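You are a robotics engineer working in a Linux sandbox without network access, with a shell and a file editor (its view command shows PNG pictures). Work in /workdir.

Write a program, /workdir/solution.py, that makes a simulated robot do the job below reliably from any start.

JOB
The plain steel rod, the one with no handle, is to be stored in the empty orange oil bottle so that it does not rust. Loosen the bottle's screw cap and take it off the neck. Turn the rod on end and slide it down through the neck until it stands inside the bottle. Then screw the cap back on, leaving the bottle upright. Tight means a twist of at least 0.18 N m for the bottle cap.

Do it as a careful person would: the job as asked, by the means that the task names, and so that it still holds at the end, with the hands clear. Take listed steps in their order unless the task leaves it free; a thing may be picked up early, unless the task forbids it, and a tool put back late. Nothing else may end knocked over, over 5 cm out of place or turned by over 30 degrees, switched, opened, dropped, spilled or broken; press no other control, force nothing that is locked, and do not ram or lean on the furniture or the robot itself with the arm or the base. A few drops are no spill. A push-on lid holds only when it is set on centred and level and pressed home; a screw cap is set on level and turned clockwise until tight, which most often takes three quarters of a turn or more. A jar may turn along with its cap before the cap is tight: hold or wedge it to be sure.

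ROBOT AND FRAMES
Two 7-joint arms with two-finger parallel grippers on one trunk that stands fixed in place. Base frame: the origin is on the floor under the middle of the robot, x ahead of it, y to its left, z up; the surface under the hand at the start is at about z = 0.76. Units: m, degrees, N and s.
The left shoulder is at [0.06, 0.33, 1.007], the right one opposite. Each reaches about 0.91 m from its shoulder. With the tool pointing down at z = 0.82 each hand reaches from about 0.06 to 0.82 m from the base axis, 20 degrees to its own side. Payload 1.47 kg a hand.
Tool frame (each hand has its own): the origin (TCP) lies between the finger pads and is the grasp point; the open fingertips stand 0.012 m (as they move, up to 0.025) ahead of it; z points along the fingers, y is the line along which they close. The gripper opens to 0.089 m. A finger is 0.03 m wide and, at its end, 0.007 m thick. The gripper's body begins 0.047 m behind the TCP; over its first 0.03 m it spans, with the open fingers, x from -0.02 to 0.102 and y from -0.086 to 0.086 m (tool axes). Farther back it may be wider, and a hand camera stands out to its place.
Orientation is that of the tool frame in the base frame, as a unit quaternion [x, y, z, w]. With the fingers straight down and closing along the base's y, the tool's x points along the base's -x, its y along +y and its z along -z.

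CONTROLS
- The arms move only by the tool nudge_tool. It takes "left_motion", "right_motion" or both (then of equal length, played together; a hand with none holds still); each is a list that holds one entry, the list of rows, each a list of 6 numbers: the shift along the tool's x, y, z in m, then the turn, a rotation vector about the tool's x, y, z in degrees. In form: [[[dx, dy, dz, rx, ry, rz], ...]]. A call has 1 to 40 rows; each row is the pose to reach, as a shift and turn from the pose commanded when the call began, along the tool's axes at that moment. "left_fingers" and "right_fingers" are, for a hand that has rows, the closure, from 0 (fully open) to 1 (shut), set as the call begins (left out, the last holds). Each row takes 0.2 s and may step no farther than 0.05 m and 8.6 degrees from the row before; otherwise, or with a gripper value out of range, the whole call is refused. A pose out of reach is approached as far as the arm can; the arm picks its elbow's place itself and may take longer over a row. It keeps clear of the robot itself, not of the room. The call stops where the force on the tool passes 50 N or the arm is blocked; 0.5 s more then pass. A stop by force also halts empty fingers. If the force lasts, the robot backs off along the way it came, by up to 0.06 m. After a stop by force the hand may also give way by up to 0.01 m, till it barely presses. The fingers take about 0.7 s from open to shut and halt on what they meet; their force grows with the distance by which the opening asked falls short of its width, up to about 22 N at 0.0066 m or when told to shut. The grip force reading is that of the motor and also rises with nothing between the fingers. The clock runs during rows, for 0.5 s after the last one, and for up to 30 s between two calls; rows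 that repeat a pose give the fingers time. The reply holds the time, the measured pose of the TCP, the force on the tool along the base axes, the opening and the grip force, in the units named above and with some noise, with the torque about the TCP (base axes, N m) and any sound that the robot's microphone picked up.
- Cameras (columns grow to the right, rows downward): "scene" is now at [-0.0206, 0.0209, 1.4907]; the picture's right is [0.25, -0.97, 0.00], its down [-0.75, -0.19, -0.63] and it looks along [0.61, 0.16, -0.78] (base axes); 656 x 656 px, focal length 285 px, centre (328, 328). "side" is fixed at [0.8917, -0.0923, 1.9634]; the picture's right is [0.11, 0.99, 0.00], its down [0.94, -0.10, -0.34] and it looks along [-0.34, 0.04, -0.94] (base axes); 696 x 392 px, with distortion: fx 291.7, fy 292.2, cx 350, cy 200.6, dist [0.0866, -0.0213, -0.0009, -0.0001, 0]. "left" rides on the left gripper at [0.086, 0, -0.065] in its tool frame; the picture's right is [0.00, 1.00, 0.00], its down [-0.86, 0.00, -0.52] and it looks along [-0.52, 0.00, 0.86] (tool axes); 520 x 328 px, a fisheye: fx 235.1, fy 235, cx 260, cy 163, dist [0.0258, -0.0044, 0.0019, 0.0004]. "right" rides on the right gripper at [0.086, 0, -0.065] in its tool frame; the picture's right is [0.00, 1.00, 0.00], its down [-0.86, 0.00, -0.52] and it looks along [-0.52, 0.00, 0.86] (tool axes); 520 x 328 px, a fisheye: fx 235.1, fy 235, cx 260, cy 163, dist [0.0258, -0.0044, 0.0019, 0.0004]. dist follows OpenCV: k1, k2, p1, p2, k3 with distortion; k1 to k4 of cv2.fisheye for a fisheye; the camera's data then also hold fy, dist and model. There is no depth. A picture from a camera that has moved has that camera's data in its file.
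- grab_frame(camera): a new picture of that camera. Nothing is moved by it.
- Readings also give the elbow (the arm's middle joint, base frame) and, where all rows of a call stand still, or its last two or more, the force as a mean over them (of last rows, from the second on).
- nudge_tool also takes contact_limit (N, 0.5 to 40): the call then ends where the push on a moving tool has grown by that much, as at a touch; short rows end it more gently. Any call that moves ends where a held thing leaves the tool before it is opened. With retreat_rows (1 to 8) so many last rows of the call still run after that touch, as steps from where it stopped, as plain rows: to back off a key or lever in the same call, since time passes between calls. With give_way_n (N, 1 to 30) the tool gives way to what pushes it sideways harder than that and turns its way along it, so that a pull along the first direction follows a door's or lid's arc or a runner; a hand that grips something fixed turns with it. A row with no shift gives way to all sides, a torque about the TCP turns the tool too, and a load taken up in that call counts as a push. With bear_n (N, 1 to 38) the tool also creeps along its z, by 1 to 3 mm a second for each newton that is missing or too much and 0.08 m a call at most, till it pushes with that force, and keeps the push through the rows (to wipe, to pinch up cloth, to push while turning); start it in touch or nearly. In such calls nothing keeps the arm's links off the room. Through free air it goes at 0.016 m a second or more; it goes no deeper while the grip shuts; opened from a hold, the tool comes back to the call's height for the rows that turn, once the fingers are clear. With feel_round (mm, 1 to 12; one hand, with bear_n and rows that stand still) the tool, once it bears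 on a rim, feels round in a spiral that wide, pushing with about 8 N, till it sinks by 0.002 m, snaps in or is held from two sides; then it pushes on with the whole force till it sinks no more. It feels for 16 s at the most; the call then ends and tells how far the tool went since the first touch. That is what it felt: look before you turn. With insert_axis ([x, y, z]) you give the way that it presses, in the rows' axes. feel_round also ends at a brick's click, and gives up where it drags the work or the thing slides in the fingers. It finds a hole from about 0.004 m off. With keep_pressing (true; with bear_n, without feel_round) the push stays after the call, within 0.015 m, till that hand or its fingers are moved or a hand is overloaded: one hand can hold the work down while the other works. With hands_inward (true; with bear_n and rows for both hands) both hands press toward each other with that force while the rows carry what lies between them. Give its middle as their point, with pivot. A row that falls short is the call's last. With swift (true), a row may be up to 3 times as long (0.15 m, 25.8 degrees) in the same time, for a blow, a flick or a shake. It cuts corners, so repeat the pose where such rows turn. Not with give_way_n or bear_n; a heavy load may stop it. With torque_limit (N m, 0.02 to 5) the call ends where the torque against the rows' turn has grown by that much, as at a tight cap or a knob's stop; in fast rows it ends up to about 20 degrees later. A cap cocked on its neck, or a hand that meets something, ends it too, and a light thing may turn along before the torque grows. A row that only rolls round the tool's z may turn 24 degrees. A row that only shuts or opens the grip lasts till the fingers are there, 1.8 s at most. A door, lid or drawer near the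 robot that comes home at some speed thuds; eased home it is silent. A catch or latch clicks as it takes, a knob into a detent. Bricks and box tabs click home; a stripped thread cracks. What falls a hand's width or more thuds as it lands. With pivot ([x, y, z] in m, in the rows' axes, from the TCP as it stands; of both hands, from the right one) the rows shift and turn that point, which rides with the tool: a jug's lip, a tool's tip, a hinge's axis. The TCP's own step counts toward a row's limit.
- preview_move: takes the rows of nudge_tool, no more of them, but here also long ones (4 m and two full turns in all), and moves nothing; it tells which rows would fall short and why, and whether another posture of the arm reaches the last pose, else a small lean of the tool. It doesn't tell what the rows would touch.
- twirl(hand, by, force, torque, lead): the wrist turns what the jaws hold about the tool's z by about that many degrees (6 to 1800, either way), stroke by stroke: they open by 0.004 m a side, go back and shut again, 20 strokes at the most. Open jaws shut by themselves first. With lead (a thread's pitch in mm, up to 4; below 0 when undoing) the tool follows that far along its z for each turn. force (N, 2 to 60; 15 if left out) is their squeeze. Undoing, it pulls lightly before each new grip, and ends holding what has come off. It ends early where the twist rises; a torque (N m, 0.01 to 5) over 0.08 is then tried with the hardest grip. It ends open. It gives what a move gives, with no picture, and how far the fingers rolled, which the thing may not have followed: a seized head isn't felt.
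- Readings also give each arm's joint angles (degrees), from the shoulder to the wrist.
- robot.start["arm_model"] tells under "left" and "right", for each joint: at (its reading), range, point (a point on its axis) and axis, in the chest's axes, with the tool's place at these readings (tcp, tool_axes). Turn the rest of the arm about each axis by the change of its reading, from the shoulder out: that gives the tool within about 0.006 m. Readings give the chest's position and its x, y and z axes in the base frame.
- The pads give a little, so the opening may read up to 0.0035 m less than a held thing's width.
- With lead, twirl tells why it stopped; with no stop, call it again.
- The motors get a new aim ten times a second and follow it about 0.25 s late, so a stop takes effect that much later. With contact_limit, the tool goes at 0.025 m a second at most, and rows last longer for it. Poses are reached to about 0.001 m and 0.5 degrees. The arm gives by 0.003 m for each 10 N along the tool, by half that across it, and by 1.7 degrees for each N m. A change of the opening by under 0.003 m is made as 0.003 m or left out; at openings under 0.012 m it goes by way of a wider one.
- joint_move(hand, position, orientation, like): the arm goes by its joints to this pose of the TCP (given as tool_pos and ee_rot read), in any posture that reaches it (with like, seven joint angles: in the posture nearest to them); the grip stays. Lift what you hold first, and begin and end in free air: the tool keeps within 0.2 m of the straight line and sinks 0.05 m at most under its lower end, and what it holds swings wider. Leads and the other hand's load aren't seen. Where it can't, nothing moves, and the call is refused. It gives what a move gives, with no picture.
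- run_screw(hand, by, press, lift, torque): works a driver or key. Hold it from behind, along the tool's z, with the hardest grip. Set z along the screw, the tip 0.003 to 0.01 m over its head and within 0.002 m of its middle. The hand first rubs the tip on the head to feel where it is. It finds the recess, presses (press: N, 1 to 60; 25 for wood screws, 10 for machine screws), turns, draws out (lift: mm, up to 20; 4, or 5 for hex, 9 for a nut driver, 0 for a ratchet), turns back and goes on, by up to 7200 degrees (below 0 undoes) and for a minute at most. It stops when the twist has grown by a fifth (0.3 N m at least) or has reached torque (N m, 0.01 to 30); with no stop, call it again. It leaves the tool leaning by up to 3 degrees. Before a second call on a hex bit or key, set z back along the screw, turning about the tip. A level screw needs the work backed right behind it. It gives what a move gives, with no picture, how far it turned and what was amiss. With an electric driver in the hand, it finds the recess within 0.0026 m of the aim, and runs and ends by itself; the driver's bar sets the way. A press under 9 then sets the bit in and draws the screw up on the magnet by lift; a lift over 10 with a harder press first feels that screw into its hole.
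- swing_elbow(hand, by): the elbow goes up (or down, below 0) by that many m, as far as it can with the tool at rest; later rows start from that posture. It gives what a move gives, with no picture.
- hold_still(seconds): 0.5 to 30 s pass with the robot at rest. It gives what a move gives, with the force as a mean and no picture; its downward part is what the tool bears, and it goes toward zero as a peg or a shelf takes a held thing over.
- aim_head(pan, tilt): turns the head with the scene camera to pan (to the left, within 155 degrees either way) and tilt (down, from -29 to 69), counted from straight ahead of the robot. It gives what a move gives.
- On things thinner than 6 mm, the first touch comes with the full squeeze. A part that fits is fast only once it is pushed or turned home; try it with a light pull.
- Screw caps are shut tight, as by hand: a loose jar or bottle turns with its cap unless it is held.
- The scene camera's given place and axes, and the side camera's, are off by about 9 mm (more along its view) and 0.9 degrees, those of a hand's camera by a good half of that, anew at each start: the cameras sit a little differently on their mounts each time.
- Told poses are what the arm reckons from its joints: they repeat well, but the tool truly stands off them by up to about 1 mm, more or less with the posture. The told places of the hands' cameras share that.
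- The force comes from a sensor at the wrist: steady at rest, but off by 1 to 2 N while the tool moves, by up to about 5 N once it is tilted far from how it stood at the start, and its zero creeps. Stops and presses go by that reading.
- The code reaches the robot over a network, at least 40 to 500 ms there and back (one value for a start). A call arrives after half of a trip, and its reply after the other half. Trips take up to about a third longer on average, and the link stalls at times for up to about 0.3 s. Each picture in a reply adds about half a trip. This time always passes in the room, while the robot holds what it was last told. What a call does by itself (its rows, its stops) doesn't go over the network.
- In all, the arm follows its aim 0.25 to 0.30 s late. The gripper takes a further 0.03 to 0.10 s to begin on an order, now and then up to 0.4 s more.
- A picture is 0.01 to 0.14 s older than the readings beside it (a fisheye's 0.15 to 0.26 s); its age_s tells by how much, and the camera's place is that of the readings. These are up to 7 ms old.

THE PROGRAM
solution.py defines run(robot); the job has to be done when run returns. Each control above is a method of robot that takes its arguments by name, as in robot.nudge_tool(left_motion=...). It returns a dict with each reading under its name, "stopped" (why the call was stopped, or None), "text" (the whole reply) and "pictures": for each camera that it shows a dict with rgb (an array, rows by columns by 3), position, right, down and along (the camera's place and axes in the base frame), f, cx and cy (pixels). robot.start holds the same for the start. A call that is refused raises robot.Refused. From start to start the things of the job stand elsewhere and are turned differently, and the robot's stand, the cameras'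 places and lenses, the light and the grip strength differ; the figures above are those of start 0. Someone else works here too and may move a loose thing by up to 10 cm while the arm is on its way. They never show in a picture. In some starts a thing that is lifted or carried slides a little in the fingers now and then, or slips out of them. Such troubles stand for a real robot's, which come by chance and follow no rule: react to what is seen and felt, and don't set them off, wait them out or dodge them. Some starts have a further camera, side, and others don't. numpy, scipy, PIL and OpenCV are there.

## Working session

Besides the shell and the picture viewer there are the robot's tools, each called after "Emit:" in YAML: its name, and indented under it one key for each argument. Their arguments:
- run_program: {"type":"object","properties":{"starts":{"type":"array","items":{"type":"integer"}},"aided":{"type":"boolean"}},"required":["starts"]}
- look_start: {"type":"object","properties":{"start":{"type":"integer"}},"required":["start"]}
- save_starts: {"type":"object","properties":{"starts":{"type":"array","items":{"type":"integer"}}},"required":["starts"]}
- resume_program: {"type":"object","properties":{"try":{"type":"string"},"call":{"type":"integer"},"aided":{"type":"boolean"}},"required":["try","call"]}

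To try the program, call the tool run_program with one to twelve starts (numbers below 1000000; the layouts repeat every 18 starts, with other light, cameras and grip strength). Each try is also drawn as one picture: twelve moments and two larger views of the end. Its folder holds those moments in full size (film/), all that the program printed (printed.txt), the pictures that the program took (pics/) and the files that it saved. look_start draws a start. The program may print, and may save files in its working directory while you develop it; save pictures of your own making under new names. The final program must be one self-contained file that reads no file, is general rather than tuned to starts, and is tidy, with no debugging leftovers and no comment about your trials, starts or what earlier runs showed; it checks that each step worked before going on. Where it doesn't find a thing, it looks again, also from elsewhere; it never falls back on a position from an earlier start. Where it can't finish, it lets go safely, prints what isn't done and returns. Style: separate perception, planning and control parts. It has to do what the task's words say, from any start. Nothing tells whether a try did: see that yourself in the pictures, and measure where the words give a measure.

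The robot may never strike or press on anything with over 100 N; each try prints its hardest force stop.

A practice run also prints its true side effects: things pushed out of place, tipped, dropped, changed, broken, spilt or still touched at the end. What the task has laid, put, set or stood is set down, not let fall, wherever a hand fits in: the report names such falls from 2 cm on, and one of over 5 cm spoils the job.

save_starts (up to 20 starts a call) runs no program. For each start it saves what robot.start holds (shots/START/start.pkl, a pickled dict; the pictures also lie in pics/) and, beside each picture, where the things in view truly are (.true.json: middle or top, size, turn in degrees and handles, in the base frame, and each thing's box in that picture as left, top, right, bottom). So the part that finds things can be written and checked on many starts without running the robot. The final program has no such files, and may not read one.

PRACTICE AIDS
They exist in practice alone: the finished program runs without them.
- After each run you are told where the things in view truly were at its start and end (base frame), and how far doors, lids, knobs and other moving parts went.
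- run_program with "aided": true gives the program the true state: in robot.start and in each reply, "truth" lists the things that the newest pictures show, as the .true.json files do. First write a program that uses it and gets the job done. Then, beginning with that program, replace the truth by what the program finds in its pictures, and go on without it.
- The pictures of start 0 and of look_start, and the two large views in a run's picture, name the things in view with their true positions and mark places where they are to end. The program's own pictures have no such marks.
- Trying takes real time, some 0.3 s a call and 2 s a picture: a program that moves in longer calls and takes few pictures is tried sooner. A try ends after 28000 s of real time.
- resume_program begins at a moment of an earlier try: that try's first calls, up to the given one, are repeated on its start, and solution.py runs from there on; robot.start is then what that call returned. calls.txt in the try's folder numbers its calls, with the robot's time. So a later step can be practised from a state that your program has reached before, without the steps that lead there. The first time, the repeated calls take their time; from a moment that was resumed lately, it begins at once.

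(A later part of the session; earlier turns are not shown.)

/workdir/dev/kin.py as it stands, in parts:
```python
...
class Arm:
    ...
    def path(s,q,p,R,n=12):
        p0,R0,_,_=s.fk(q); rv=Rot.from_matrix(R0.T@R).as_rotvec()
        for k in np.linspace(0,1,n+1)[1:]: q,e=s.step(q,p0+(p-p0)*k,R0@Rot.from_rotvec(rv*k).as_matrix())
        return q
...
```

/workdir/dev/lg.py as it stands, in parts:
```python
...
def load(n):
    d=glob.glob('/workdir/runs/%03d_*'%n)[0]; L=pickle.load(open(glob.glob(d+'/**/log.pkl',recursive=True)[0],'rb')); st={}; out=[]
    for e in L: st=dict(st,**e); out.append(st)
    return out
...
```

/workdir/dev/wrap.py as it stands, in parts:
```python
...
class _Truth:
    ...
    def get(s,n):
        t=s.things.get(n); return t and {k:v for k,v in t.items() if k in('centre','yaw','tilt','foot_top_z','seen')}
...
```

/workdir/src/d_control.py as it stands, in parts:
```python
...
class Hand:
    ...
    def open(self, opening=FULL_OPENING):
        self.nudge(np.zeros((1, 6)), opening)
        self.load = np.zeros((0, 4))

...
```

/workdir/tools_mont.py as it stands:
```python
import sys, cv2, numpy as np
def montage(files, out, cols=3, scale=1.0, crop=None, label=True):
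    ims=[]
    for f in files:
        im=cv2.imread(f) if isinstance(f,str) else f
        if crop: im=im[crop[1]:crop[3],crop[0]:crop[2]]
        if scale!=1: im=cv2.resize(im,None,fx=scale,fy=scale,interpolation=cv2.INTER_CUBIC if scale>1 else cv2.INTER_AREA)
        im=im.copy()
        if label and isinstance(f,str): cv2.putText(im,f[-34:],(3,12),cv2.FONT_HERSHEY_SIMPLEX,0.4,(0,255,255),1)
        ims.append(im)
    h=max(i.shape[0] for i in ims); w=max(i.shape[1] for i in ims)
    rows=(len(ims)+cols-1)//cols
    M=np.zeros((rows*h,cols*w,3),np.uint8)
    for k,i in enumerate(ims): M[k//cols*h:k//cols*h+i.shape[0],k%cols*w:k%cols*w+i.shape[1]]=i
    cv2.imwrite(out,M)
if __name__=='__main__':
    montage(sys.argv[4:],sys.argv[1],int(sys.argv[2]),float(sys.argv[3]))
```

```bash
cd /workdir; cat src/d_control.py src/e_job.py; cat dev/wrap.py dev/lg.py dev/stub.py
```

```text
# ----------------------------------------------------------------------------------------------------------------
# Control
# ----------------------------------------------------------------------------------------------------------------

class Hand:
    """One arm with its gripper. All hands share one dict of the robot's newest readings."""

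    def __init__(self, robot, readings, name):
        self.robot, self.readings, self.name = robot, readings, name
        self.arm = Arm(robot.start, name)
        self.mount = np.zeros(6)            # how its camera sits off the told place
        self.load = np.zeros((0, 4))        # spheres that cover what it holds

    def read(self, what):
        return np.array(self.readings[f"{self.name}_{what}"], float)

    @property
    def position(self):
        return self.read("tool_pos")

    @property
    def axes(self):
        return Rotation.from_quat(self.read("ee_rot")).as_matrix()

    @property
    def pose(self):
        x, y, z = self.axes.T
        return pose(self.position, heading_of([-y[1], y[0]]), np.degrees(np.arctan2(-z[2], x[2])))

    @property
    def joints(self):
        return np.radians(self.read("joint angles"))

    @property
    def opening(self):
        return float(self.read("width"))

    def call(self, control, **arguments):
        reply = getattr(self.robot, control)(**arguments)
        self.readings.update(reply)
        return reply

    def nudge(self, rows, opening=None, **options):
        options[f"{self.name}_motion"] = [np.asarray(rows, float).tolist()]
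        if opening is not None:
            options[f"{self.name}_fingers"] = float(np.clip(1 - opening / FULL_OPENING, 0, 1))
        return self.call("nudge_tool", **options)

    def rows_to(self, poses):
        position, axes = self.position, self.axes
        turns = Rotation.from_matrix(axes.T @ tool_axes(poses)).as_rotvec(degrees=True)
        return np.hstack([(poses[:, :3] - position) @ axes, turns])

    def glide(self, waypoints, step=0.035, **options):
        """Go along the waypoints, at most step a row, easing in and out. Gives why it was stopped, or None."""
        waypoints = np.array(waypoints, float)
        waypoints[:, 3] += 360 * np.round((self.pose[3] - waypoints[0, 3]) / 360)
        waypoints = np.vstack([self.pose, waypoints])
        run = np.r_[0, np.cumsum(leg_lengths(waypoints) + 1e-9)]
        calls = int(np.ceil(run[-1] / min(0.8, 24 * step)))
        for begin, end in zip(*[np.linspace(0, run[-1], calls + 1)[k:] for k in (0, 1)]):
            count = int(np.ceil(1.5 * (end - begin) / step))
            share = np.linspace(0, 1, count + 1)[1:]
            at = np.r_[begin + (end - begin) * share ** 2 * (3 - 2 * share), end]
            poses = np.column_stack([np.interp(at, run, column) for column in waypoints.T])
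            stopped = self.nudge(self.rows_to(poses), **options)["stopped"]
            if stopped:
                return stopped
        return None

    def move(self, *waypoints, step=0.035):
        """Go along the waypoints through free air, and make sure of having arrived."""
        stopped = self.glide(waypoints, step)
        off = np.linalg.norm(self.position - waypoints[-1][:3])
        if not stopped and 0.001 < off < 0.02:
            stopped = self.glide(waypoints[-1:], step)
            off = np.linalg.norm(self.position - waypoints[-1][:3])
        if stopped or off > 0.004:
            raise Failure(f"the {self.name} hand did not get where it was sent ({stopped or 'out of reach'})")

    def feel(self, goal, force=4.0, step=0.003):
        """Go slowly toward the goal. True where a touch ended the move."""
        return self.glide([goal], step, contact_limit=force) is not None

    def open(self, opening=FULL_OPENING):
        self.nudge(np.zeros((1, 6)), opening)
        self.load = np.zeros((0, 4))

    def shut(self):
        """Close the fingers, and give the width of what they hold."""
        self.nudge(np.zeros((2, 6)), 0.0)
        return self.opening

    def holds(self, least, most):
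        return least < self.opening < most and self.read("grip_force") > 8

    def look(self):
        return View(self.call("grab_frame", camera=self.name)["pictures"][self.name]).corrected(self.mount)


# ----------------------------------------------------------------------------------------------------------------
# The job
# ----------------------------------------------------------------------------------------------------------------

HOLD_HEIGHT = 0.125         # of the right hand on the bottle, over the table
HOLD_SHORT = 0.037          # its TCP stays this far short of the bottle's axis
CAP_GRIP = 0.007            # the left TCP over the cap's top
CAP_WIDTHS = (0.029, 0.038)
BODY_WIDTHS = (0.068, 0.079)
ROD_WIDTHS = (0.004, 0.013)
ROD_BITE = 0.0125           # how much of the rod's end lies between the fingers
ROD_AHEAD = 0.021           # where the held rod crosses the tool's z


class Job:
    def __init__(self, robot):
        self.robot = robot
        self.readings = dict(robot.start)
        self.left, self.right = (Hand(robot, self.readings, name) for name in ("left", "right"))
        self.table = TABLE_ABOUT
        self.bottle = None
        self.cap = None
        self.turned = 0.0

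    def scene(self, hand):
        other = self.right if hand is self.left else self.left
        centres, radii = other.arm.spheres(other.joints[None], other.opening)
        parts = [capsule(centre, centre, radius) for centre, radius in zip(centres[0], radii)]
        parts += [capsule(h.arm.shoulder - UP * 0.27, h.arm.shoulder, 0.065) for h in (hand, other)]
        parts += [capsule([-0.1, 0, 0.7], [-0.1, 0, 1.5], 0.035), capsule([-0.08, 0, 1.52], [-0.08, 0, 1.52], 0.1)]
        things = bottle_capsules(self.bottle) if self.bottle else []
        return Scene(hand.arm, hand.joints, hand.pose, hand.opening, self.table, parts, things, hand.load)

    def travel(self, hand, goals, tails=None, at_work=None, costs=None, step=0.035):
        scene = self.scene(hand)
        route = plan_route(scene, goals, tails and followed_by(scene, tails, at_work), costs)
        if route is None:
            raise Failure(f"the {hand.name} hand has no free way")
        hand.move(*route.waypoints, step=step)
        if route.margin < 1 or abs(route.joints - hand.joints).max() > 0.06: LOG('route', hand.name, round(route.margin, 2), np.degrees(route.joints - hand.joints).round(0), np.degrees(hand.joints))
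        return route.goal

    def home(self, hand):
        side = 1 if hand is self.left else -1
        return np.array([0.38, 0.42 * side, self.table + 0.33])

    def go_home(self, hand):
        goal = pose(self.home(hand), 260 if hand is self.left else 100)
        like = hand.arm.solve(np.radians([75, -45, -50, 120, -35, 95, -80]), goal)
        self.travel(hand, [pose(goal[:3], hand.pose[3]), goal])
        LOG('home', np.degrees(hand.joints), np.degrees(like))
        hand.call("joint_move", hand=hand.name, position=goal[:3].tolist(),
                  orientation=Rotation.from_matrix(tool_axes(goal)).as_quat().tolist(), like=np.degrees(like).tolist())
        LOG('home', np.degrees(hand.joints))

    def head_view(self, point):
        direction = point - [-0.1, 0, 1.53]
        self.left.call("aim_head", pan=heading_of(direction),
                       tilt=float(np.degrees(np.arctan2(-direction[2], np.hypot(*direction[:2])))))
        return self.head_picture()

    def head_picture(self):
        return View(self.left.call("grab_frame", camera="scene")["pictures"]["scene"])

    def hold_pose(self, bottle, heading, back=0.0):
        return pose(bottle.foot + UP * HOLD_HEIGHT - unit(heading) * (HOLD_SHORT + back), heading, 0)

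    def do(self):
        left, right = self.left, self.right
        self.go_home(left); self.go_home(right)
        TAG('survey'); self.head_view(np.array([0.4, 0, 0.8])); self.bottle = T.bottle()
        for hand, sense in ((left, 1), (right, -1)):
            home = self.home(hand)
            for turn, pitch, by in ((80, 90, [0, 0, 0]), (10, 105, [0.03, -0.09 * sense, -0.03]), (170, 75, [0.03, -0.06 * sense, 0])):
                self.travel(hand, [pose(home + by, 180 + sense * turn, pitch)])
                TAG('calib'); hand.look()
        self.travel(right, [pose(self.home(right), 100)])
        # turn
        top = self.bottle.foot + UP * (CAP_TOP + CAP_GRIP)
        self.travel(left, [pose(top + UP * 0.08, h) for h in (270, 300, 330, 0)])
        TAG('over'); left.look(); self.bottle = T.bottle()
        top = self.bottle.foot + UP * (CAP_TOP + CAP_GRIP)
        headings = np.arange(70, 141, 10)
        best = None
        sc = self.scene(right); sc.robot_parts = sc.robot_parts[-4:]
        for h in sorted(list(headings) + [self.bottle.heading % 180], key=lambda h: abs(wrap(h - self.bottle.heading, 180))):
            b = Bottle(self.bottle.foot, h); s2 = replace(sc, things=bottle_capsules(b))
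            pre = self.hold_pose(b, h, 0.1)
            r = plan_route(s2, [pre], followed_by(s2, [[pre, self.hold_pose(b, h)]], 'on the bottle'))
            if r and (best is None or r.margin > best[0]): best = (r.margin, h)
            if best and best[0] > 0.9: break
        turn = wrap(best[1] - self.bottle.heading, 180); LOG('turn', best, turn)
        if abs(turn) > 1:
            h = left.pose[3]
            left.open(0.06); left.move(pose(top + UP * 0.03, h)); TAG('capnear'); left.look(); self.bottle = T.bottle()
            top = self.bottle.foot + UP * (CAP_TOP + CAP_GRIP)
            left.move(pose(top + UP * 0.03, h))
            left.feel(pose(top, h), step=0.005); LOG('cap width', left.shut())
            left.move(pose(top, h + turn), step=0.02); left.open(0.06)
            left.move(pose(top + UP * 0.08, h + turn)); TAG('over'); left.look(); self.bottle = T.bottle(); self.turned = turn
        self.hold()
        # unscrew
        top = self.bottle.foot + UP * (CAP_TOP + CAP_GRIP)
        left.open(0.06); left.move(pose(top + UP * 0.03, left.pose[3])); TAG('capnear'); left.look()
        left.feel(pose(top, left.pose[3]), step=0.005)
        r = left.call('twirl', hand='left', by=-900, lead=-3, force=20, torque=1.0); LOG(r['text'].split('\n')[-3:], left.pose, left.opening)
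        left.move(shifted(left.pose, UP * 0.06), step=0.01); TAG('capoff'); left.look(); right.look()
        spot = np.array([0.37, max(self.bottle.foot[1] + 0.2, 0.25), self.table + CAP_HEIGHT + CAP_GRIP])
        self.travel(left, [pose(spot + UP * 0.06, h) for h in (180, 225, 270, 315, 0)], step=0.025); TAG('capcarry'); left.look()
        LOG('cap down', left.feel(pose(spot - UP * 0.004, left.pose[3]), step=0.005), left.pose, left.opening)
        left.open(0.06); left.move(shifted(left.pose, UP * 0.05)); TAG('captable'); left.look()
        left.move(shifted(left.pose, UP * 0.1)); TAG('captable'); left.look()
        self.release()
        for attempt in range(4):
            try:
                self.rod_in(); break
            except Failure as e:
                LOG('ROD FAIL', e, right.pose, T.get('steel rod')); right.open(0.03); right.move(shifted(right.pose, UP * 0.05))
        self.hold()
        # cap back
        TAG('captable'); left.look(); cap = np.array(T.get('bottle cap')['centre']); h = left.pose[3]
        left.move(pose(cap + UP * 0.05, h)); TAG('captable'); left.look(); cap = np.array(T.get('bottle cap')['centre'])
        left.move(pose(cap + UP * 0.05, h))
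        left.feel(pose(cap + UP * (0.01 + CAP_GRIP), h), step=0.005); LOG('cap width', left.shut())
        left.move(shifted(left.pose, UP * 0.05), step=0.01); TAG('capcarry'); left.look()
        top = self.bottle.foot + UP * (CAP_TOP + CAP_GRIP)
        hs = np.arange(0, 360, 30)
        self.travel(left, [pose(top + UP * 0.07, h) for h in hs], [[pose(top + UP * 0.07, h), pose(top, h), pose(top, h - 310)] for h in hs], 'on the bottle', step=0.025)
        TAG('capover'); left.look(); right.look(); LOG(T.get('bottle cap'), T.get('oil bottle'), left.pose)
        h = left.pose[3]
        left.move(pose(top + UP * 0.022, h), step=0.01); TAG('capabove'); right.look()
        LOG('seat', left.feel(pose(top, h), 4, 0.002), left.pose)
        r = left.nudge(np.zeros((10, 6)), bear_n=6, feel_round=4); LOG(r['text'].split('\n')[-1:], left.pose, left.read('contact_force'))
        for k in range(5):
            r = left.nudge([[0, 0, 0, 0, 0, 4 * (i + 1)] for i in range(25)], bear_n=5, torque_limit=0.2); LOG('turn', r['stopped'], left.pose, left.read('ft_torque'), left.read('contact_force'))
            if r['stopped']: break
        TAG('tight'); right.look(); LOG(T.get('bottle cap'), T.get('oil bottle'))
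        r = left.call('twirl', hand='left', by=90, lead=3, force=20, torque=0.3); LOG(r['text'].split('\n')[-3:], left.pose, left.opening)
        TAG('tight'); right.look(); LOG(T.get('bottle cap'), T.get('oil bottle'))
        left.open(0.06); left.move(shifted(left.pose, UP * 0.08)); TAG('capon'); right.look()
        self.release()
        if self.turned:
            TAG('over'); left.look(); self.bottle = T.bottle()
            top = self.bottle.foot + UP * (CAP_TOP + CAP_GRIP)
            k = self.travel(left, [pose(top + UP * 0.05, h) for h in hs], [[pose(top + UP * 0.05, h), pose(top, h), pose(top, h - self.turned)] for h in hs], 'on the bottle')
            left.feel(pose(top, hs[k]), step=0.005); left.shut(); left.move(pose(top, hs[k] - self.turned), step=0.02); left.open(0.06)
            left.move(shifted(left.pose, UP * 0.1))
        TAG('end'); self.head_picture()

    def rod_in(self):
        right = self.right
        # rod
        TAG('rodsurvey'); self.head_view(np.array([0.4, -0.1, 0.8])); rod = T.rod()
        mid = rod.ends.mean(0)
        self.travel(right, [pose(mid + UP * 0.3, h) for h in (60, 120, 180)]); TAG('rodhigh'); right.look(); rod = T.rod()
        right.open(0.03)
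        for attempt in range(3):
            grips = [pose(a + (a - b) / ROD_LENGTH * (FINGER_HALF_WIDTH - ROD_BITE), heading_of(a - b)) for a, b in (rod.ends, rod.ends[::-1])]
            for g in grips: g[2] = self.table + 0.0262
            k = self.travel(right, [shifted(g, UP * 0.12) for g in grips], [[shifted(g, UP * 0.12), g] for g in grips], 'on the table')
            TAG('rodnear'); right.look(); new = T.rod()
            if np.linalg.norm(new.ends - rod.ends) < 0.004:
                right.move(shifted(grips[k], UP * 0.035)); TAG('rodclose'); right.look(); new = T.rod()
                if np.linalg.norm(new.ends - rod.ends) < 0.004: break
                right.move(shifted(grips[k], UP * 0.12))
            LOG('rod moved'); rod = new
        g = grips[k]
        LOG('touch', right.feel(shifted(g, -UP * 0.004), 3), right.pose); right.move(shifted(right.pose, UP * 0.0006)); LOG('rod width', right.shut(), 'end', k)
        right.load = np.array([[-x, 0, ROD_AHEAD, 0.006] for x in np.linspace(0.03, 0.175, 7)])
        right.move(shifted(right.pose, UP * 0.06), step=0.01); TAG('rodlift'); right.look()
        TAG('neckbare'); self.head_view(self.bottle.foot + UP * 0.25); self.bottle = T.bottle()
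        rim = self.bottle.foot + UP * RIM_HEIGHT
        lows = [pose(rim + UP * (FINGER_HALF_WIDTH + 0.0015) - unit(h) * ROD_AHEAD, h, 0) for h in (75, 90, 105, 120)]
        highs = [shifted(p, UP * (ROD_LENGTH + 0.025)) for p in lows]
        k = self.travel(right, highs, [[a, b] for a, b in zip(highs, lows)], 'on the bottle', step=0.02)
        TAG('hang'); self.head_picture(); right.look(); LOG('hang', right.pose, right.opening, T.get('steel rod'))
        right.move(shifted(highs[k], -UP * 0.06), step=0.01); TAG('hang2'); self.head_picture()
        right.move(shifted(lows[k], UP * 0.02), step=0.012)
        LOG('rim', right.feel(lows[k], 3), right.pose, right.opening); TAG('rodin'); self.head_picture(); right.look(); LOG(T.get('steel rod'))
        right.open(0.04); LOG(self.readings['text'].split('\n')[-2:])
        right.move(shifted(right.pose, UP * 0.02), shifted(right.pose, UP * 0.03 - right.axes[:, 2] * 0.08)); TAG('rodgone'); right.look(); self.bottle = T.bottle(); LOG(T.get('steel rod'), T.get('oil bottle'))

    def hold(self):
        right = self.right
        right.open()
        for attempt in range(3):
            b = self.bottle; h = 100 + wrap(b.heading - 100, 180)
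            pre = self.hold_pose(b, h, 0.1)
            self.travel(right, [pre], [[pre, self.hold_pose(b, h)]], 'on the bottle'); TAG('holdfar'); right.look(); self.bottle = T.bottle()
            if np.linalg.norm(self.bottle.foot - b.foot) < 0.003:
                right.move(self.hold_pose(b, h, 0.05)); TAG('holdnear'); right.look(); self.bottle = T.bottle()
                if np.linalg.norm(self.bottle.foot - b.foot) < 0.003: break
            LOG('bottle moved')
        right.move(self.hold_pose(b, h), step=0.01); right.open(0.079); LOG('hold', right.shut()); TAG('held'); right.look(); self.bottle = T.bottle()

    def release(self):
        self.right.open(); self.right.move(shifted(self.right.pose, -self.right.axes[:, 2] * 0.1), step=0.02)


def run(robot):
    Job(robot).do()

import pickle as _pk, traceback as _tb
np.set_printoptions(precision=4, suppress=True, linewidth=200)
_MODEL={'left': {'at': [57.25, -41.27, -19.25, 108.76, -13.4, 110.41, -142.22], 'range': [[-175.0, 175.0], [-116.0, 118.0], [-175.0, 175.0], [-3.0, 181.0], [-175.0, 175.0], [-95.0, 178.0], [-175.0, 175.0]], 'point': [[0.06, 0.33, 0.0], [0.06, 0.33, 0.0], [-0.0445, 0.4926, 0.2202], [-0.0098, 0.4706, 0.2529], [0.2342, 0.3041, 0.4428], [0.2342, 0.3041, 0.4428], [0.2941, 0.2575, 0.3457]], 'axis': [[0.0, 0.0, -1.0], [0.8411, 0.5409, 0.0], [0.3568, -0.5548, -0.7516], [0.66, 0.7191, -0.2175], [-0.7408, 0.5746, -0.348], [0.613, 0.7901, -0.0003], [0.0008, -0.0002, 1.0]], 'slides': [False, False, False, False, False, False, False], 'tcp': [0.294, 0.2576, 0.1959], 'tool_axes': [[-1.0, 0.0004, 0.0008], [0.0004, 1.0, 0.0002], [-0.0008, 0.0002, -1.0]]}, 'right': {'at': [108.02, -36.13, -80.27, 90.57, -35.73, 95.19, -153.77], 'range': [[-175.0, 175.0], [-116.0, 118.0], [-175.0, 175.0], [-3.0, 181.0], [-175.0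, 175.0], [-95.0, 178.0], [-175.0, 175.0]], 'point': [[0.06, -0.33, 0.0], [0.06, -0.33, 0.0], [0.1134, -0.4943, 0.2367], [0.1604, -0.4715, 0.2419], [0.4812, -0.3638, 0.3359], [0.4812, -0.3638, 0.3359], [0.5495, -0.3302, 0.239]], 'axis': [[0.0, 0.0, 1.0], [-0.951, -0.3093, 0.0], [0.1823, -0.5607, 0.8077], [-0.4069, 0.7048, 0.5811], [0.8932, 0.4401, 0.0916], [-0.442, 0.897, -0.0006], [0.0013, 0.0, -1.0]], 'slides': [False, False, False, False, False, False, False], 'tcp': [0.5497, -0.3302, 0.0892], 'tool_axes': [[-1.0, 0.0, -0.0013], [0.0, 1.0, 0.0], [0.0013, 0.0, -1.0]]}}
class _Truth:
    things={}; tag='start'; log=[]; t=0; lastpos={}
    def get(s,n):
        t=s.things.get(n); return t and {k:v for k,v in t.items() if k in('centre','yaw','tilt','foot_top_z','seen')}
    def bottle(s):
        t=s.things['oil bottle']; return Bottle(np.array([*t['centre'][:2],0.76]),t['yaw'])
    def rod(s):
        t=s.things['steel rod']; c=np.array(t['centre']); u=unit(float(t['yaw']))*ROD_LENGTH/2; return Rod(np.array([c-u,c+u]))
T=_Truth()
def TAG(t): T.tag=t
_LOG=[]
def LOG(*a): _LOG.append(' '.join(map(str,('[%.0f]'%T.t,)+a)))
class _Proxy:
    def __init__(s,r): s.r=r; s.start=dict(r.start); s.start.setdefault('arm_model',_MODEL); s.Refused=r.Refused; s.note('start',{},r.start)
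    def note(s,name,kw,rep):
        T.t=rep.get('t',T.t)
        for t in rep.get('truth') or []: T.things[t['name']]=dict(t,seen=T.t)
        e={k:v for k,v in rep.items() if k not in('pictures','truth','text')}
        e['truth']={t['name']:t for t in rep.get('truth') or [] if t['name'] in('oil bottle','bottle cap','steel rod')}
        e['pictures']={c:dict({k:v for k,v in p.items() if k!='rgb'},png=cv2.imencode('.png',np.ascontiguousarray(p['rgb']))[1].tobytes()) for c,p in rep.get('pictures',{}).items()}
        e['call']=name; e['tag']=T.tag; T.log.append(e)
        tail=[l for l in rep.get('text','').split('\n') if ': [' not in l and not l.startswith(('t:','left_','right_','taken'))]
        if tail and name not in('start','twirl'): LOG('   reply',name,[l[:110] for l in tail])
    def __getattr__(s,name):
        def f(**kw):
            rep=getattr(s.r,name)(**kw); s.note(name,kw,rep); return rep
        return f
_run=run
def run(robot):
    import sys,io
    try: _run(_Proxy(robot))
    except Exception: LOG(_tb.format_exc()); print(_tb.format_exc()[-160:])
    open('log.txt','w').write('\n'.join(_LOG)+'\n')
    _pk.dump(T.log,open('log.pkl','wb'))
import pickle,glob,sys,cv2,numpy as np
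sys.path.insert(0,'/workdir')
from tools_mont import montage
def load(n):
    d=glob.glob('/workdir/runs/%03d_*'%n)[0]; L=pickle.load(open(glob.glob(d+'/**/log.pkl',recursive=True)[0],'rb')); st={}; out=[]
    for e in L: st=dict(st,**e); out.append(st)
    return out
def rgb(p): return cv2.imdecode(np.frombuffer(p['png'],np.uint8),1)
def pics(n,tags=None,cam=None):
    out=[]
    for i,e in enumerate(load(n)):
        for c,p in e['pictures'].items():
            if (tags is None or e['tag'] in tags) and (cam is None or c in cam): out.append((dict(e,i=i,run=n,cam=c),dict(p,rgb=rgb(p))))
    return out
def sheet(items,out,cols=3,scale=1.0):
    ims=[]
    for e,p in items:
        im=cv2.resize(p['rgb'][...,::-1],None,fx=scale,fy=scale,interpolation=cv2.INTER_CUBIC if scale>1 else cv2.INTER_AREA); cv2.putText(im,'%d:%d %s %s t%.0f'%(e['run'],e['i'],e['tag'],e['cam'],e['t']),(3,12),0,0.45,(0,255,255),1); ims.append(im)
    montage(ims,out,cols)
if __name__=='__main__':
    sheet(pics(int(sys.argv[1]),sys.argv[2].split(','),sys.argv[3].split(',')),'/workdir/v/a.png',int(sys.argv[4]),float(sys.argv[5]))
class View:
    def __init__(s,p): s.p=p
    def corrected(s,m): return s
```

```bash
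cd /workdir; cat tools_mont.py; cat dev/study.py; python3 - <<'E'
import sys; sys.path.insert(0,'dev')
import pickle,numpy as np
np.set_printoptions(precision=4,suppress=True,linewidth=200)
L=pickle.load(open('runs/011_start3/log.pkl','rb')) if __import__('os').path.exists('runs/011_start3/log.pkl') else None
import glob; print(glob.glob('runs/011_start3/*'))
for i,e in enumerate(L):
    for c,p in e['pictures'].items(): print(i,e['tag'],c,e['t'],np.array(p['position']),p.get('age_s'))
for c in ('scene','left','side'):
    if c in L[0]['pictures']: print({k:v for k,v in L[0]['pictures'][c].items() if k!='png'})
print(L[0]['truth'])
E
```

```text
import sys, cv2, numpy as np
def montage(files, out, cols=3, scale=1.0, crop=None, label=True):
    ims=[]
    for f in files:
        im=cv2.imread(f) if isinstance(f,str) else f
        if crop: im=im[crop[1]:crop[3],crop[0]:crop[2]]
        if scale!=1: im=cv2.resize(im,None,fx=scale,fy=scale,interpolation=cv2.INTER_CUBIC if scale>1 else cv2.INTER_AREA)
        im=im.copy()
        if label and isinstance(f,str): cv2.putText(im,f[-34:],(3,12),cv2.FONT_HERSHEY_SIMPLEX,0.4,(0,255,255),1)
        ims.append(im)
    h=max(i.shape[0] for i in ims); w=max(i.shape[1] for i in ims)
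    rows=(len(ims)+cols-1)//cols
    M=np.zeros((rows*h,cols*w,3),np.uint8)
    for k,i in enumerate(ims): M[k//cols*h:k//cols*h+i.shape[0],k%cols*w:k%cols*w+i.shape[1]]=i
    cv2.imwrite(out,M)
if __name__=='__main__':
    montage(sys.argv[4:],sys.argv[1],int(sys.argv[2]),float(sys.argv[3]))
import sys; sys.path.insert(0,'dev')
from kin import *
from explib import level,down
st=pickle.load(open('shots/0/start.pkl','rb')); L=Arm(st,'left'); Rr=Arm(st,'right')
a=np.radians([-9.8,68.3,76.7,168.2,-8.1,-90.5,-65.9]); b=np.radians([97.8,-24.9,-42.0,131.4,-17.5,68.5,-97.9])
print([tuple(np.round(Rr.fk(a+(b-a)*k)[0],2)) for k in np.linspace(0,1,9)][1:5])
def segd(p,q,r,s):
    A=p+np.linspace(0,1,8)[:,None]*(q-p); B=r+np.linspace(0,1,8)[:,None]*(s-r)
    return np.linalg.norm(A[:,None]-B[None],axis=2).min()
def margin(arm,q):
    p,R,P,A=arm.fk(q); S,E,W,F=P[1],P[3],P[5],P[6]; F0=p-R[:,2]*0.247; base=S-[0,0,0.27]
    jm=np.degrees(min((q-arm.lim[:,0]).min(),(arm.lim[:,1]-q).min()))
    c=[min(E[2]-0.08,W[2]-0.065)-0.76-(0.05 if max(E[0],W[0])>0.52 else 0),
       min(segd(W,F0,base,S),segd(F0,p,base,S))-0.13,
       min(segd(E,W,np.array([-0.1,0,0.7]),np.array([-0.1,0,1.5])),segd(S,E,np.array([-0.1,0,0.7]),np.array([-0.1,0,1.5])),segd(W,F0,np.array([-0.1,0,0.7]),np.array([-0.1,0,1.5])))-0.11,
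       segd(p-R[:,2]*0.14,p,E,(E+W)/2)-0.12]
    J=np.vstack([np.cross(A,p-P).T/0.3,A.T]); sv=np.linalg.svd(J,compute_uv=False)[-1]
    return min(jm/20,min(c)/0.04,sv/0.15)
rng=np.random.default_rng(0)
for pos in [(0.308,0.209),(0.441,0.265),(0.389,0.083),(0.285,-0.048),(0.473,-0.034),(0.388,-0.147),(0.279,0.142)]:
    row=[]
    for h in range(-210,40,15):
        R=level(h); g=np.array([*pos,0.885])-R[:,2]*0.04; best=-1
        for k in range(14):
            q0=rng.uniform(L.lim[:,0],L.lim[:,1])*0.7
            q,e=L.step(q0,g,R,50)
            if e>1e-4: continue
            m=margin(L,q)
            if m<=best: continue
            q2=L.path(q,g-R[:,2]*0.08,R,3)
            if np.linalg.norm(L.fk(q2)[0]-g+R[:,2]*0.08)>1e-3: continue
            best=max(best,min(m,margin(L,q2)))
        row.append('%4.1f'%best if best>0 else '   .')
    print(pos,' '.join(row))
print('              ',' '.join('%4d'%h for h in range(-210,40,15)))
['runs/011_start3/log.txt', 'runs/011_start3/film', 'runs/011_start3/calls.txt', 'runs/011_start3/solution.py', 'runs/011_start3/printed.txt', 'runs/011_start3/pics', 'runs/011_start3/log.pkl', 'runs/011_start3/film.png']
0 start scene 0.0 [-0.0243  0.0236  1.4872] 0.051
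0 start right 0.0 [ 0.2944 -0.0893  1.1742] 0.235
0 start left 0.0 [0.2352 0.2223 1.2572] 0.17
0 start side 0.0 [0.3418 0.2404 1.9389] 0.076Traceback (most recent call last):
  File "<stdin>", line 7, in <module>
KeyError: 't'
```

```bash
cd /workdir; cat > dev/lg.py <<'E'
import pickle,glob,sys,cv2,numpy as np,functools
sys.path.insert(0,'/workdir')
from tools_mont import montage
def folder(n):
    n=str(n)
    if '_' in n:
        a,b=n.split('_'); return '/workdir/runs/%03d_start%s'%(int(a),b)
    return sorted(glob.glob('/workdir/runs/%03d_*'%int(n)))[0]
@functools.lru_cache(8)
def load(n):
    L=pickle.load(open(folder(n)+'/log.pkl','rb')); st={}; out=[]; tr={}
    for e in L:
        tr=dict(tr,**e['truth']); st=dict(st,**e); st['truth']=tr; out.append(st)
    return out
def rgb(p): return cv2.imdecode(np.frombuffer(p['png'],np.uint8),1)
def pics(n,tags=None,cam=None):
    out=[]
    for i,e in enumerate(load(n)):
        for c,p in e['pictures'].items():
            if (tags is None or e['tag'] in tags or str(i) in tags) and (cam is None or c in cam): out.append((dict(e,i=i,run=n,cam=c),dict(p,rgb=rgb(p))))
    return out
def sheet(items,out,cols=3,scale=1.0):
    ims=[]
    for e,p in items:
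        im=cv2.resize(p['rgb'][...,::-1],None,fx=scale,fy=scale,interpolation=cv2.INTER_CUBIC if scale>1 else cv2.INTER_AREA); cv2.putText(im,'%s:%d %s %s t%.0f'%(e['run'],e['i'],e['tag'],e['cam'],e['t']),(3,12),0,0.45,(0,255,255),1); ims.append(im)
    montage(ims,out,cols)
if __name__=='__main__':
    sheet(sum([pics(r,None if sys.argv[2]=='all' else sys.argv[2].split(','),sys.argv[3].split(',')) for r in sys.argv[1].split(',')],[]),'/workdir/v/a.png',int(sys.argv[4]),float(sys.argv[5]))
E
python3 - <<'E'
import sys; sys.path.insert(0,'dev')
from lg import *
np.set_printoptions(precision=4,suppress=True,linewidth=200)
L=load('11_3')
for i,e in enumerate(L):
    for c,p in e['pictures'].items(): print(i,e['tag'],c,e['t'],np.array(p['position']),p.get('age_s'))
for c in ('scene','left','side'):
    if c in L[0]['pictures']: print({k:v for k,v in L[0]['pictures'][c].items() if k!='png'})
print(L[0]['truth'])
E
python3 dev/lg.py 11_3 all left 4 0.9
```

```text
0 start scene 0.0 [-0.0243  0.0236  1.4872] 0.051
0 start right 0.0 [ 0.2944 -0.0893  1.1742] 0.235
0 start left 0.0 [0.2352 0.2223 1.2572] 0.17
0 start side 0.0 [0.3418 0.2404 1.9389] 0.076
6 survey scene 13.1 [-0.0234  0.      1.4843] 0.038
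8 calib left 14.6 [0.3657 0.334  1.1538] 0.171
10 calib left 19.0 [0.3115 0.3124 1.0991] 0.193
13 calib left 28.2 [0.477  0.3502 1.1739] 0.161
15 calib right 29.6 [ 0.3654 -0.3335  1.1559] 0.244
17 calib right 34.1 [ 0.3092 -0.3145  1.101 ] 0.218
20 calib right 43.4 [ 0.4755 -0.3477  1.1756] 0.237
24 over left 53.2 [0.5163 0.0859 1.1245] 0.186
27 capnear left 57.0 [0.5174 0.0859 1.0746] 0.181
35 over left 72.7 [0.5103 0.1801 1.125 ] 0.165
39 holdfar right 82.3 [ 0.4787 -0.0704  0.9723] 0.248
42 holdnear right 85.1 [ 0.4695 -0.0209  0.9729] 0.224
46 held right 90.2 [0.4605 0.0281 0.9726] 0.244
49 capnear left 92.7 [0.5102 0.1809 1.0741] 0.189
53 capoff left 131.4 [0.3892 0.1986 1.1153] 0.177
54 capoff right 131.4 [0.4601 0.0284 0.973 ] 0.219
58 capcarry left 142.6 [0.457  0.3299 0.9105] 0.176
62 captable left 149.9 [0.4566 0.3298 0.9014] 0.18
64 captable left 152.1 [0.4565 0.331  1.0014] 0.171
68 rodsurvey scene 157.2 [-0.0242 -0.0155  1.4851] 0.043
70 rodhigh right 162.5 [ 0.2743 -0.019   1.1313] 0.236
74 rodnear right 167.8 [0.3177 0.0815 0.9728] 0.219
76 rodclose right 169.7 [0.3182 0.0806 0.8867] 0.22
84 rodsurvey scene 183.6 [-0.0242 -0.0155  1.4851] 0.042
86 rodhigh right 186.9 [ 0.3606 -0.0181  1.1311] 0.242
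89 rodnear right 190.7 [0.3184 0.0823 0.9725] 0.247
91 rodclose right 192.6 [0.3173 0.0821 0.8867] 0.225
96 rodlift right 202.8 [0.3178 0.082  0.911 ] 0.242
98 neckbare scene 204.4 [-0.0124  0.0214  1.5031] 0.043
101 hang scene 216.9 [-0.0124  0.0214  1.5031] 0.04
102 hang right 216.9 [0.4623 0.0454 1.272 ] 0.244
104 hang2 scene 220.0 [-0.0124  0.0214  1.5031] 0.056
107 rodin scene 227.0 [-0.0124  0.0214  1.5031] 0.048
108 rodin right 227.0 [0.4611 0.0445 1.074 ] 0.228
111 rodgone right 230.6 [ 0.4825 -0.0321  1.1037] 0.237
114 holdfar right 234.3 [ 0.4784 -0.0697  0.9724] 0.232
116 holdnear right 236.0 [ 0.4695 -0.0217  0.9724] 0.243
120 held right 241.6 [0.4598 0.0285 0.9728] 0.236
121 captable left 241.6 [0.4565 0.331  1.0012] 0.167
123 captable left 244.1 [0.4556 0.3302 0.8836] 0.178
130 capcarry left 254.5 [0.4543 0.3287 0.9004] 0.188
134 capover left 267.2 [0.3966 0.2044 1.1144] 0.189
135 capover right 267.2 [0.4598 0.0284 0.9728] 0.23
137 capabove right 270.3 [0.4598 0.0285 0.9728] 0.217
143 tight right 307.6 [0.4622 0.0266 0.9724] 0.216
145 tight right 319.9 [0.4618 0.0269 0.9726] 0.247
148 capon right 322.9 [0.4618 0.027  0.9726] 0.233
151 over left 326.7 [0.3703 0.0837 1.1231] 0.167
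158 end scene 344.4 [-0.0124  0.0214  1.5031] 0.042
{'position': array([-0.0243,  0.0236,  1.4872]), 'right': array([ 0.2908, -0.9568,  0.    ]), 'down': array([-0.7693, -0.2338, -0.5945]), 'along': array([ 0.5688,  0.1729, -0.8041]), 'f': 273.9, 'cx': 328.0, 'cy': 328.0, 'age_s': 0.051}
{'position': array([0.2352, 0.2223, 1.2572]), 'right': array([-0.0004,  1.    ,  0.0006]), 'down': array([0.8562, 0.    , 0.5167]), 'along': array([ 0.5167,  0.0007, -0.8562]), 'f': 235.1, 'cx': 260.0, 'cy': 163.0, 'fy': 235.0, 'dist': array([ 0.0258, -0.0044,  0.0019,  0.0004]), 'model': 'fisheye', 'age_s': 0.17}
{'position': array([0.3418, 0.2404, 1.9389]), 'right': array([-0.9629, -0.2697,  0.    ]), 'down': array([-0.2561,  0.9142, -0.3142]), 'along': array([ 0.0847, -0.3025, -0.9494]), 'f': 525.6, 'cx': 350.0, 'cy': 200.6, 'fy': 526.6, 'dist': array([ 0.0866, -0.0213, -0.0009, -0.0001,  0.    ]), 'model': 'radial', 'age_s': 0.076}
{'oil bottle': {'name': 'oil bottle', 'centre': [0.441, 0.128, 0.865], 'size': [0.124, 0.075, 0.211], 'yaw': 34.0, 'tilt': 0, 'foot_top_z': [0.76, 0.97]}, 'steel rod': {'name': 'steel rod', 'centre': [0.318, -0.095, 0.765], 'size': [0.173, 0.01, 0.01], 'yaw': 90.0, 'tilt': 1, 'foot_top_z': [0.759, 0.771]}, 'bottle cap': {'name': 'bottle cap', 'centre': [0.441, 0.128, 0.964], 'size': [0.035, 0.035, 0.02], 'yaw': 34.0, 'tilt': 0, 'foot_top_z': [0.954, 0.974]}}
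```

View /workdir/v/a.png

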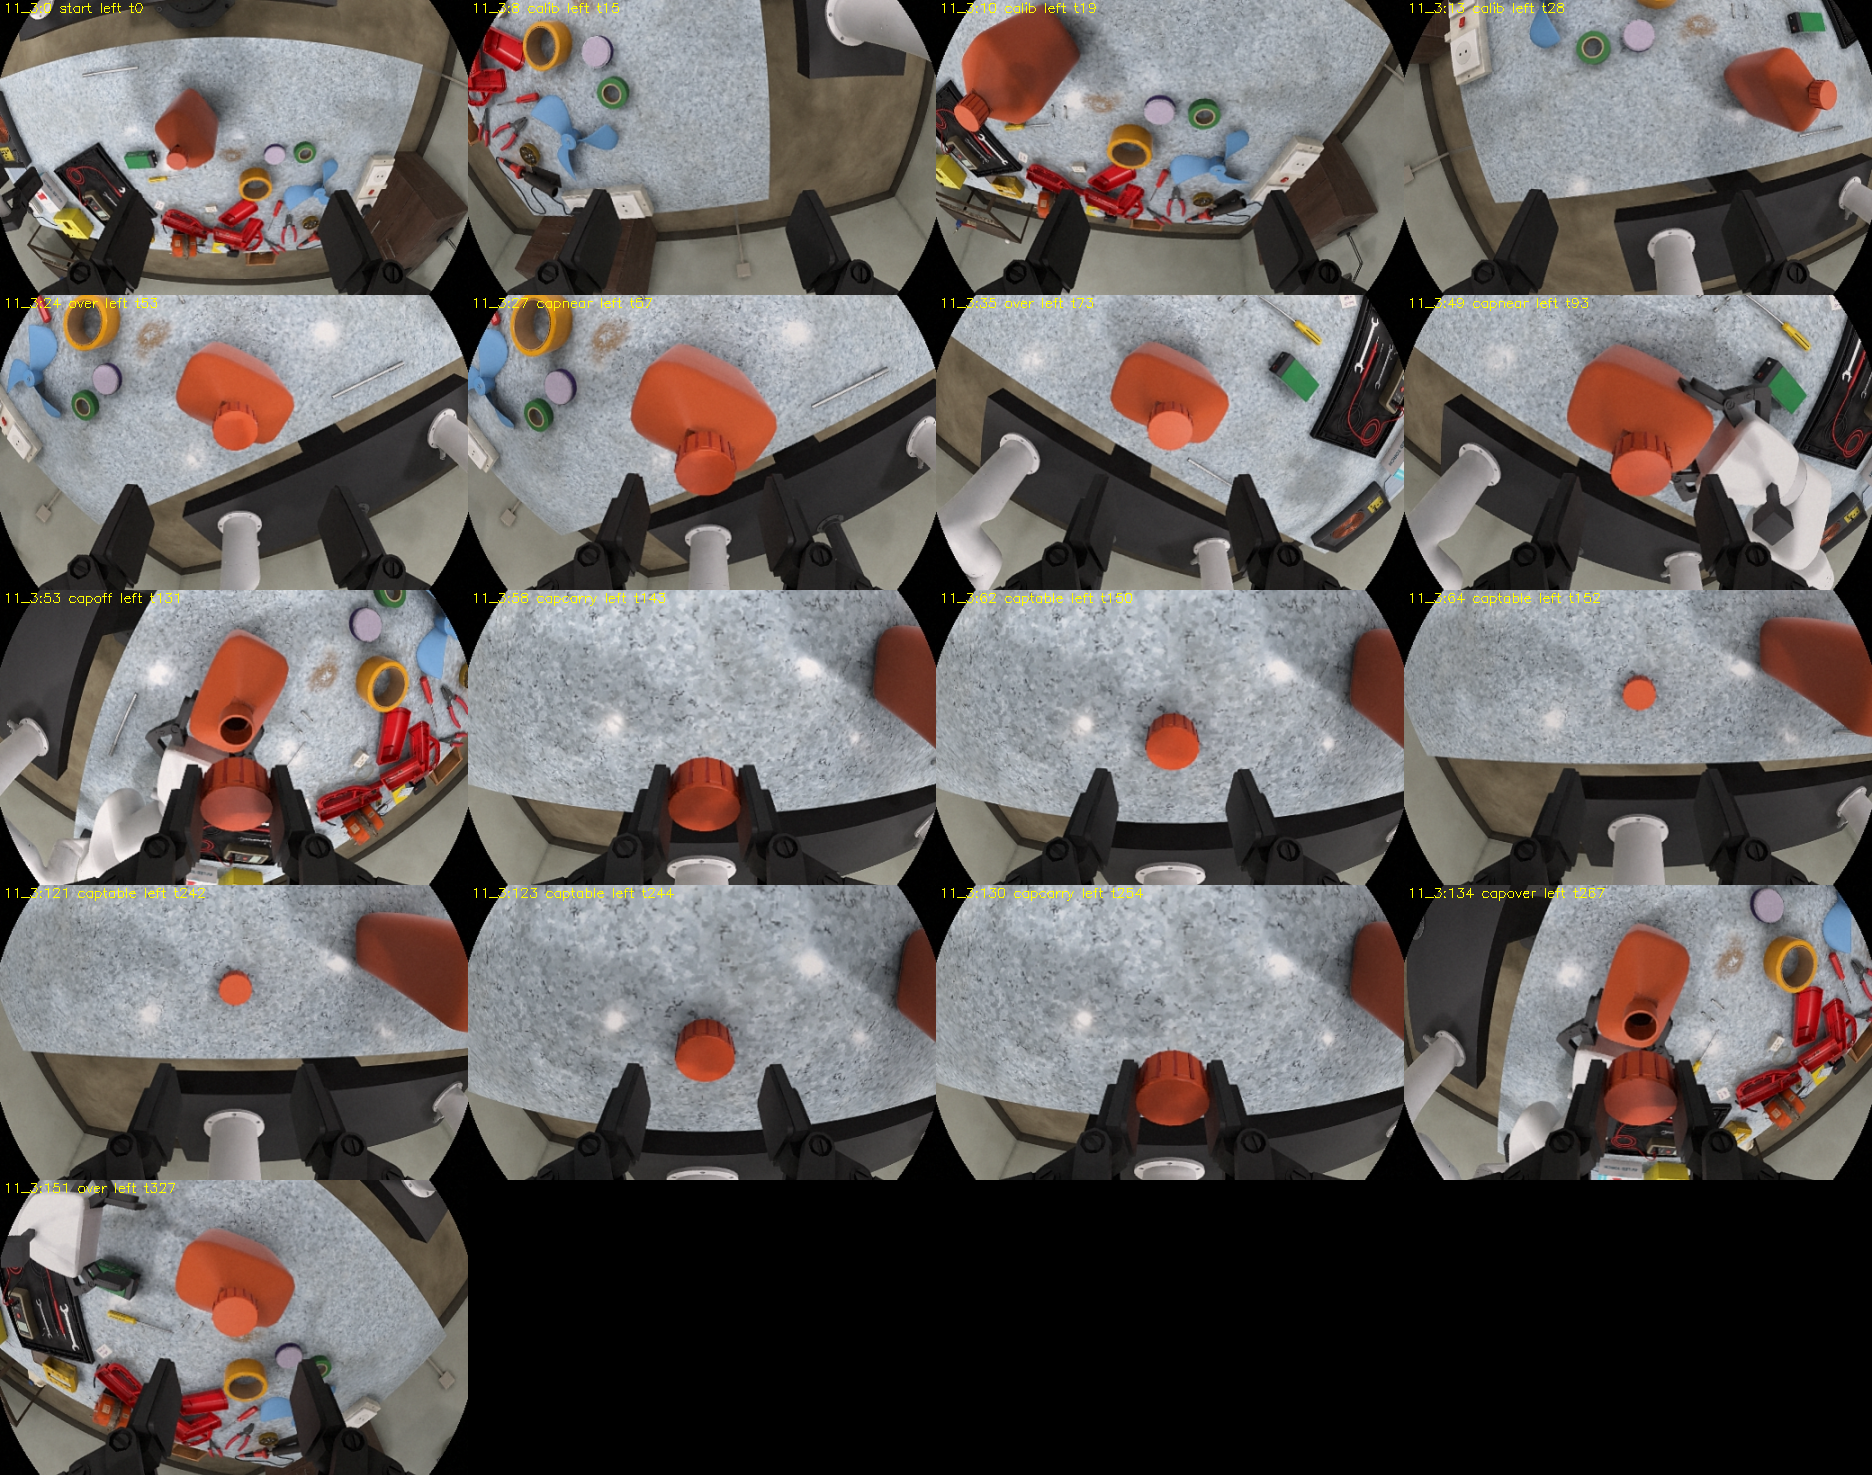

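```bash
cd /workdir; python3 dev/lg.py 11_3 all right 5 0.75; cp v/a.png v/b.png; python3 - <<'E'
import sys; sys.path.insert(0,'dev')
from lg import *
its=pics('11_3',['neckbare','hang','hang2','rodin'],['scene'])
ims=[cv2.resize(p['rgb'][200:420,230:430,::-1],None,fx=2.4,fy=2.4,interpolation=cv2.INTER_CUBIC) for e,p in its]
montage(ims,'v/a.png',4)
E
```

```text
(no output)
```

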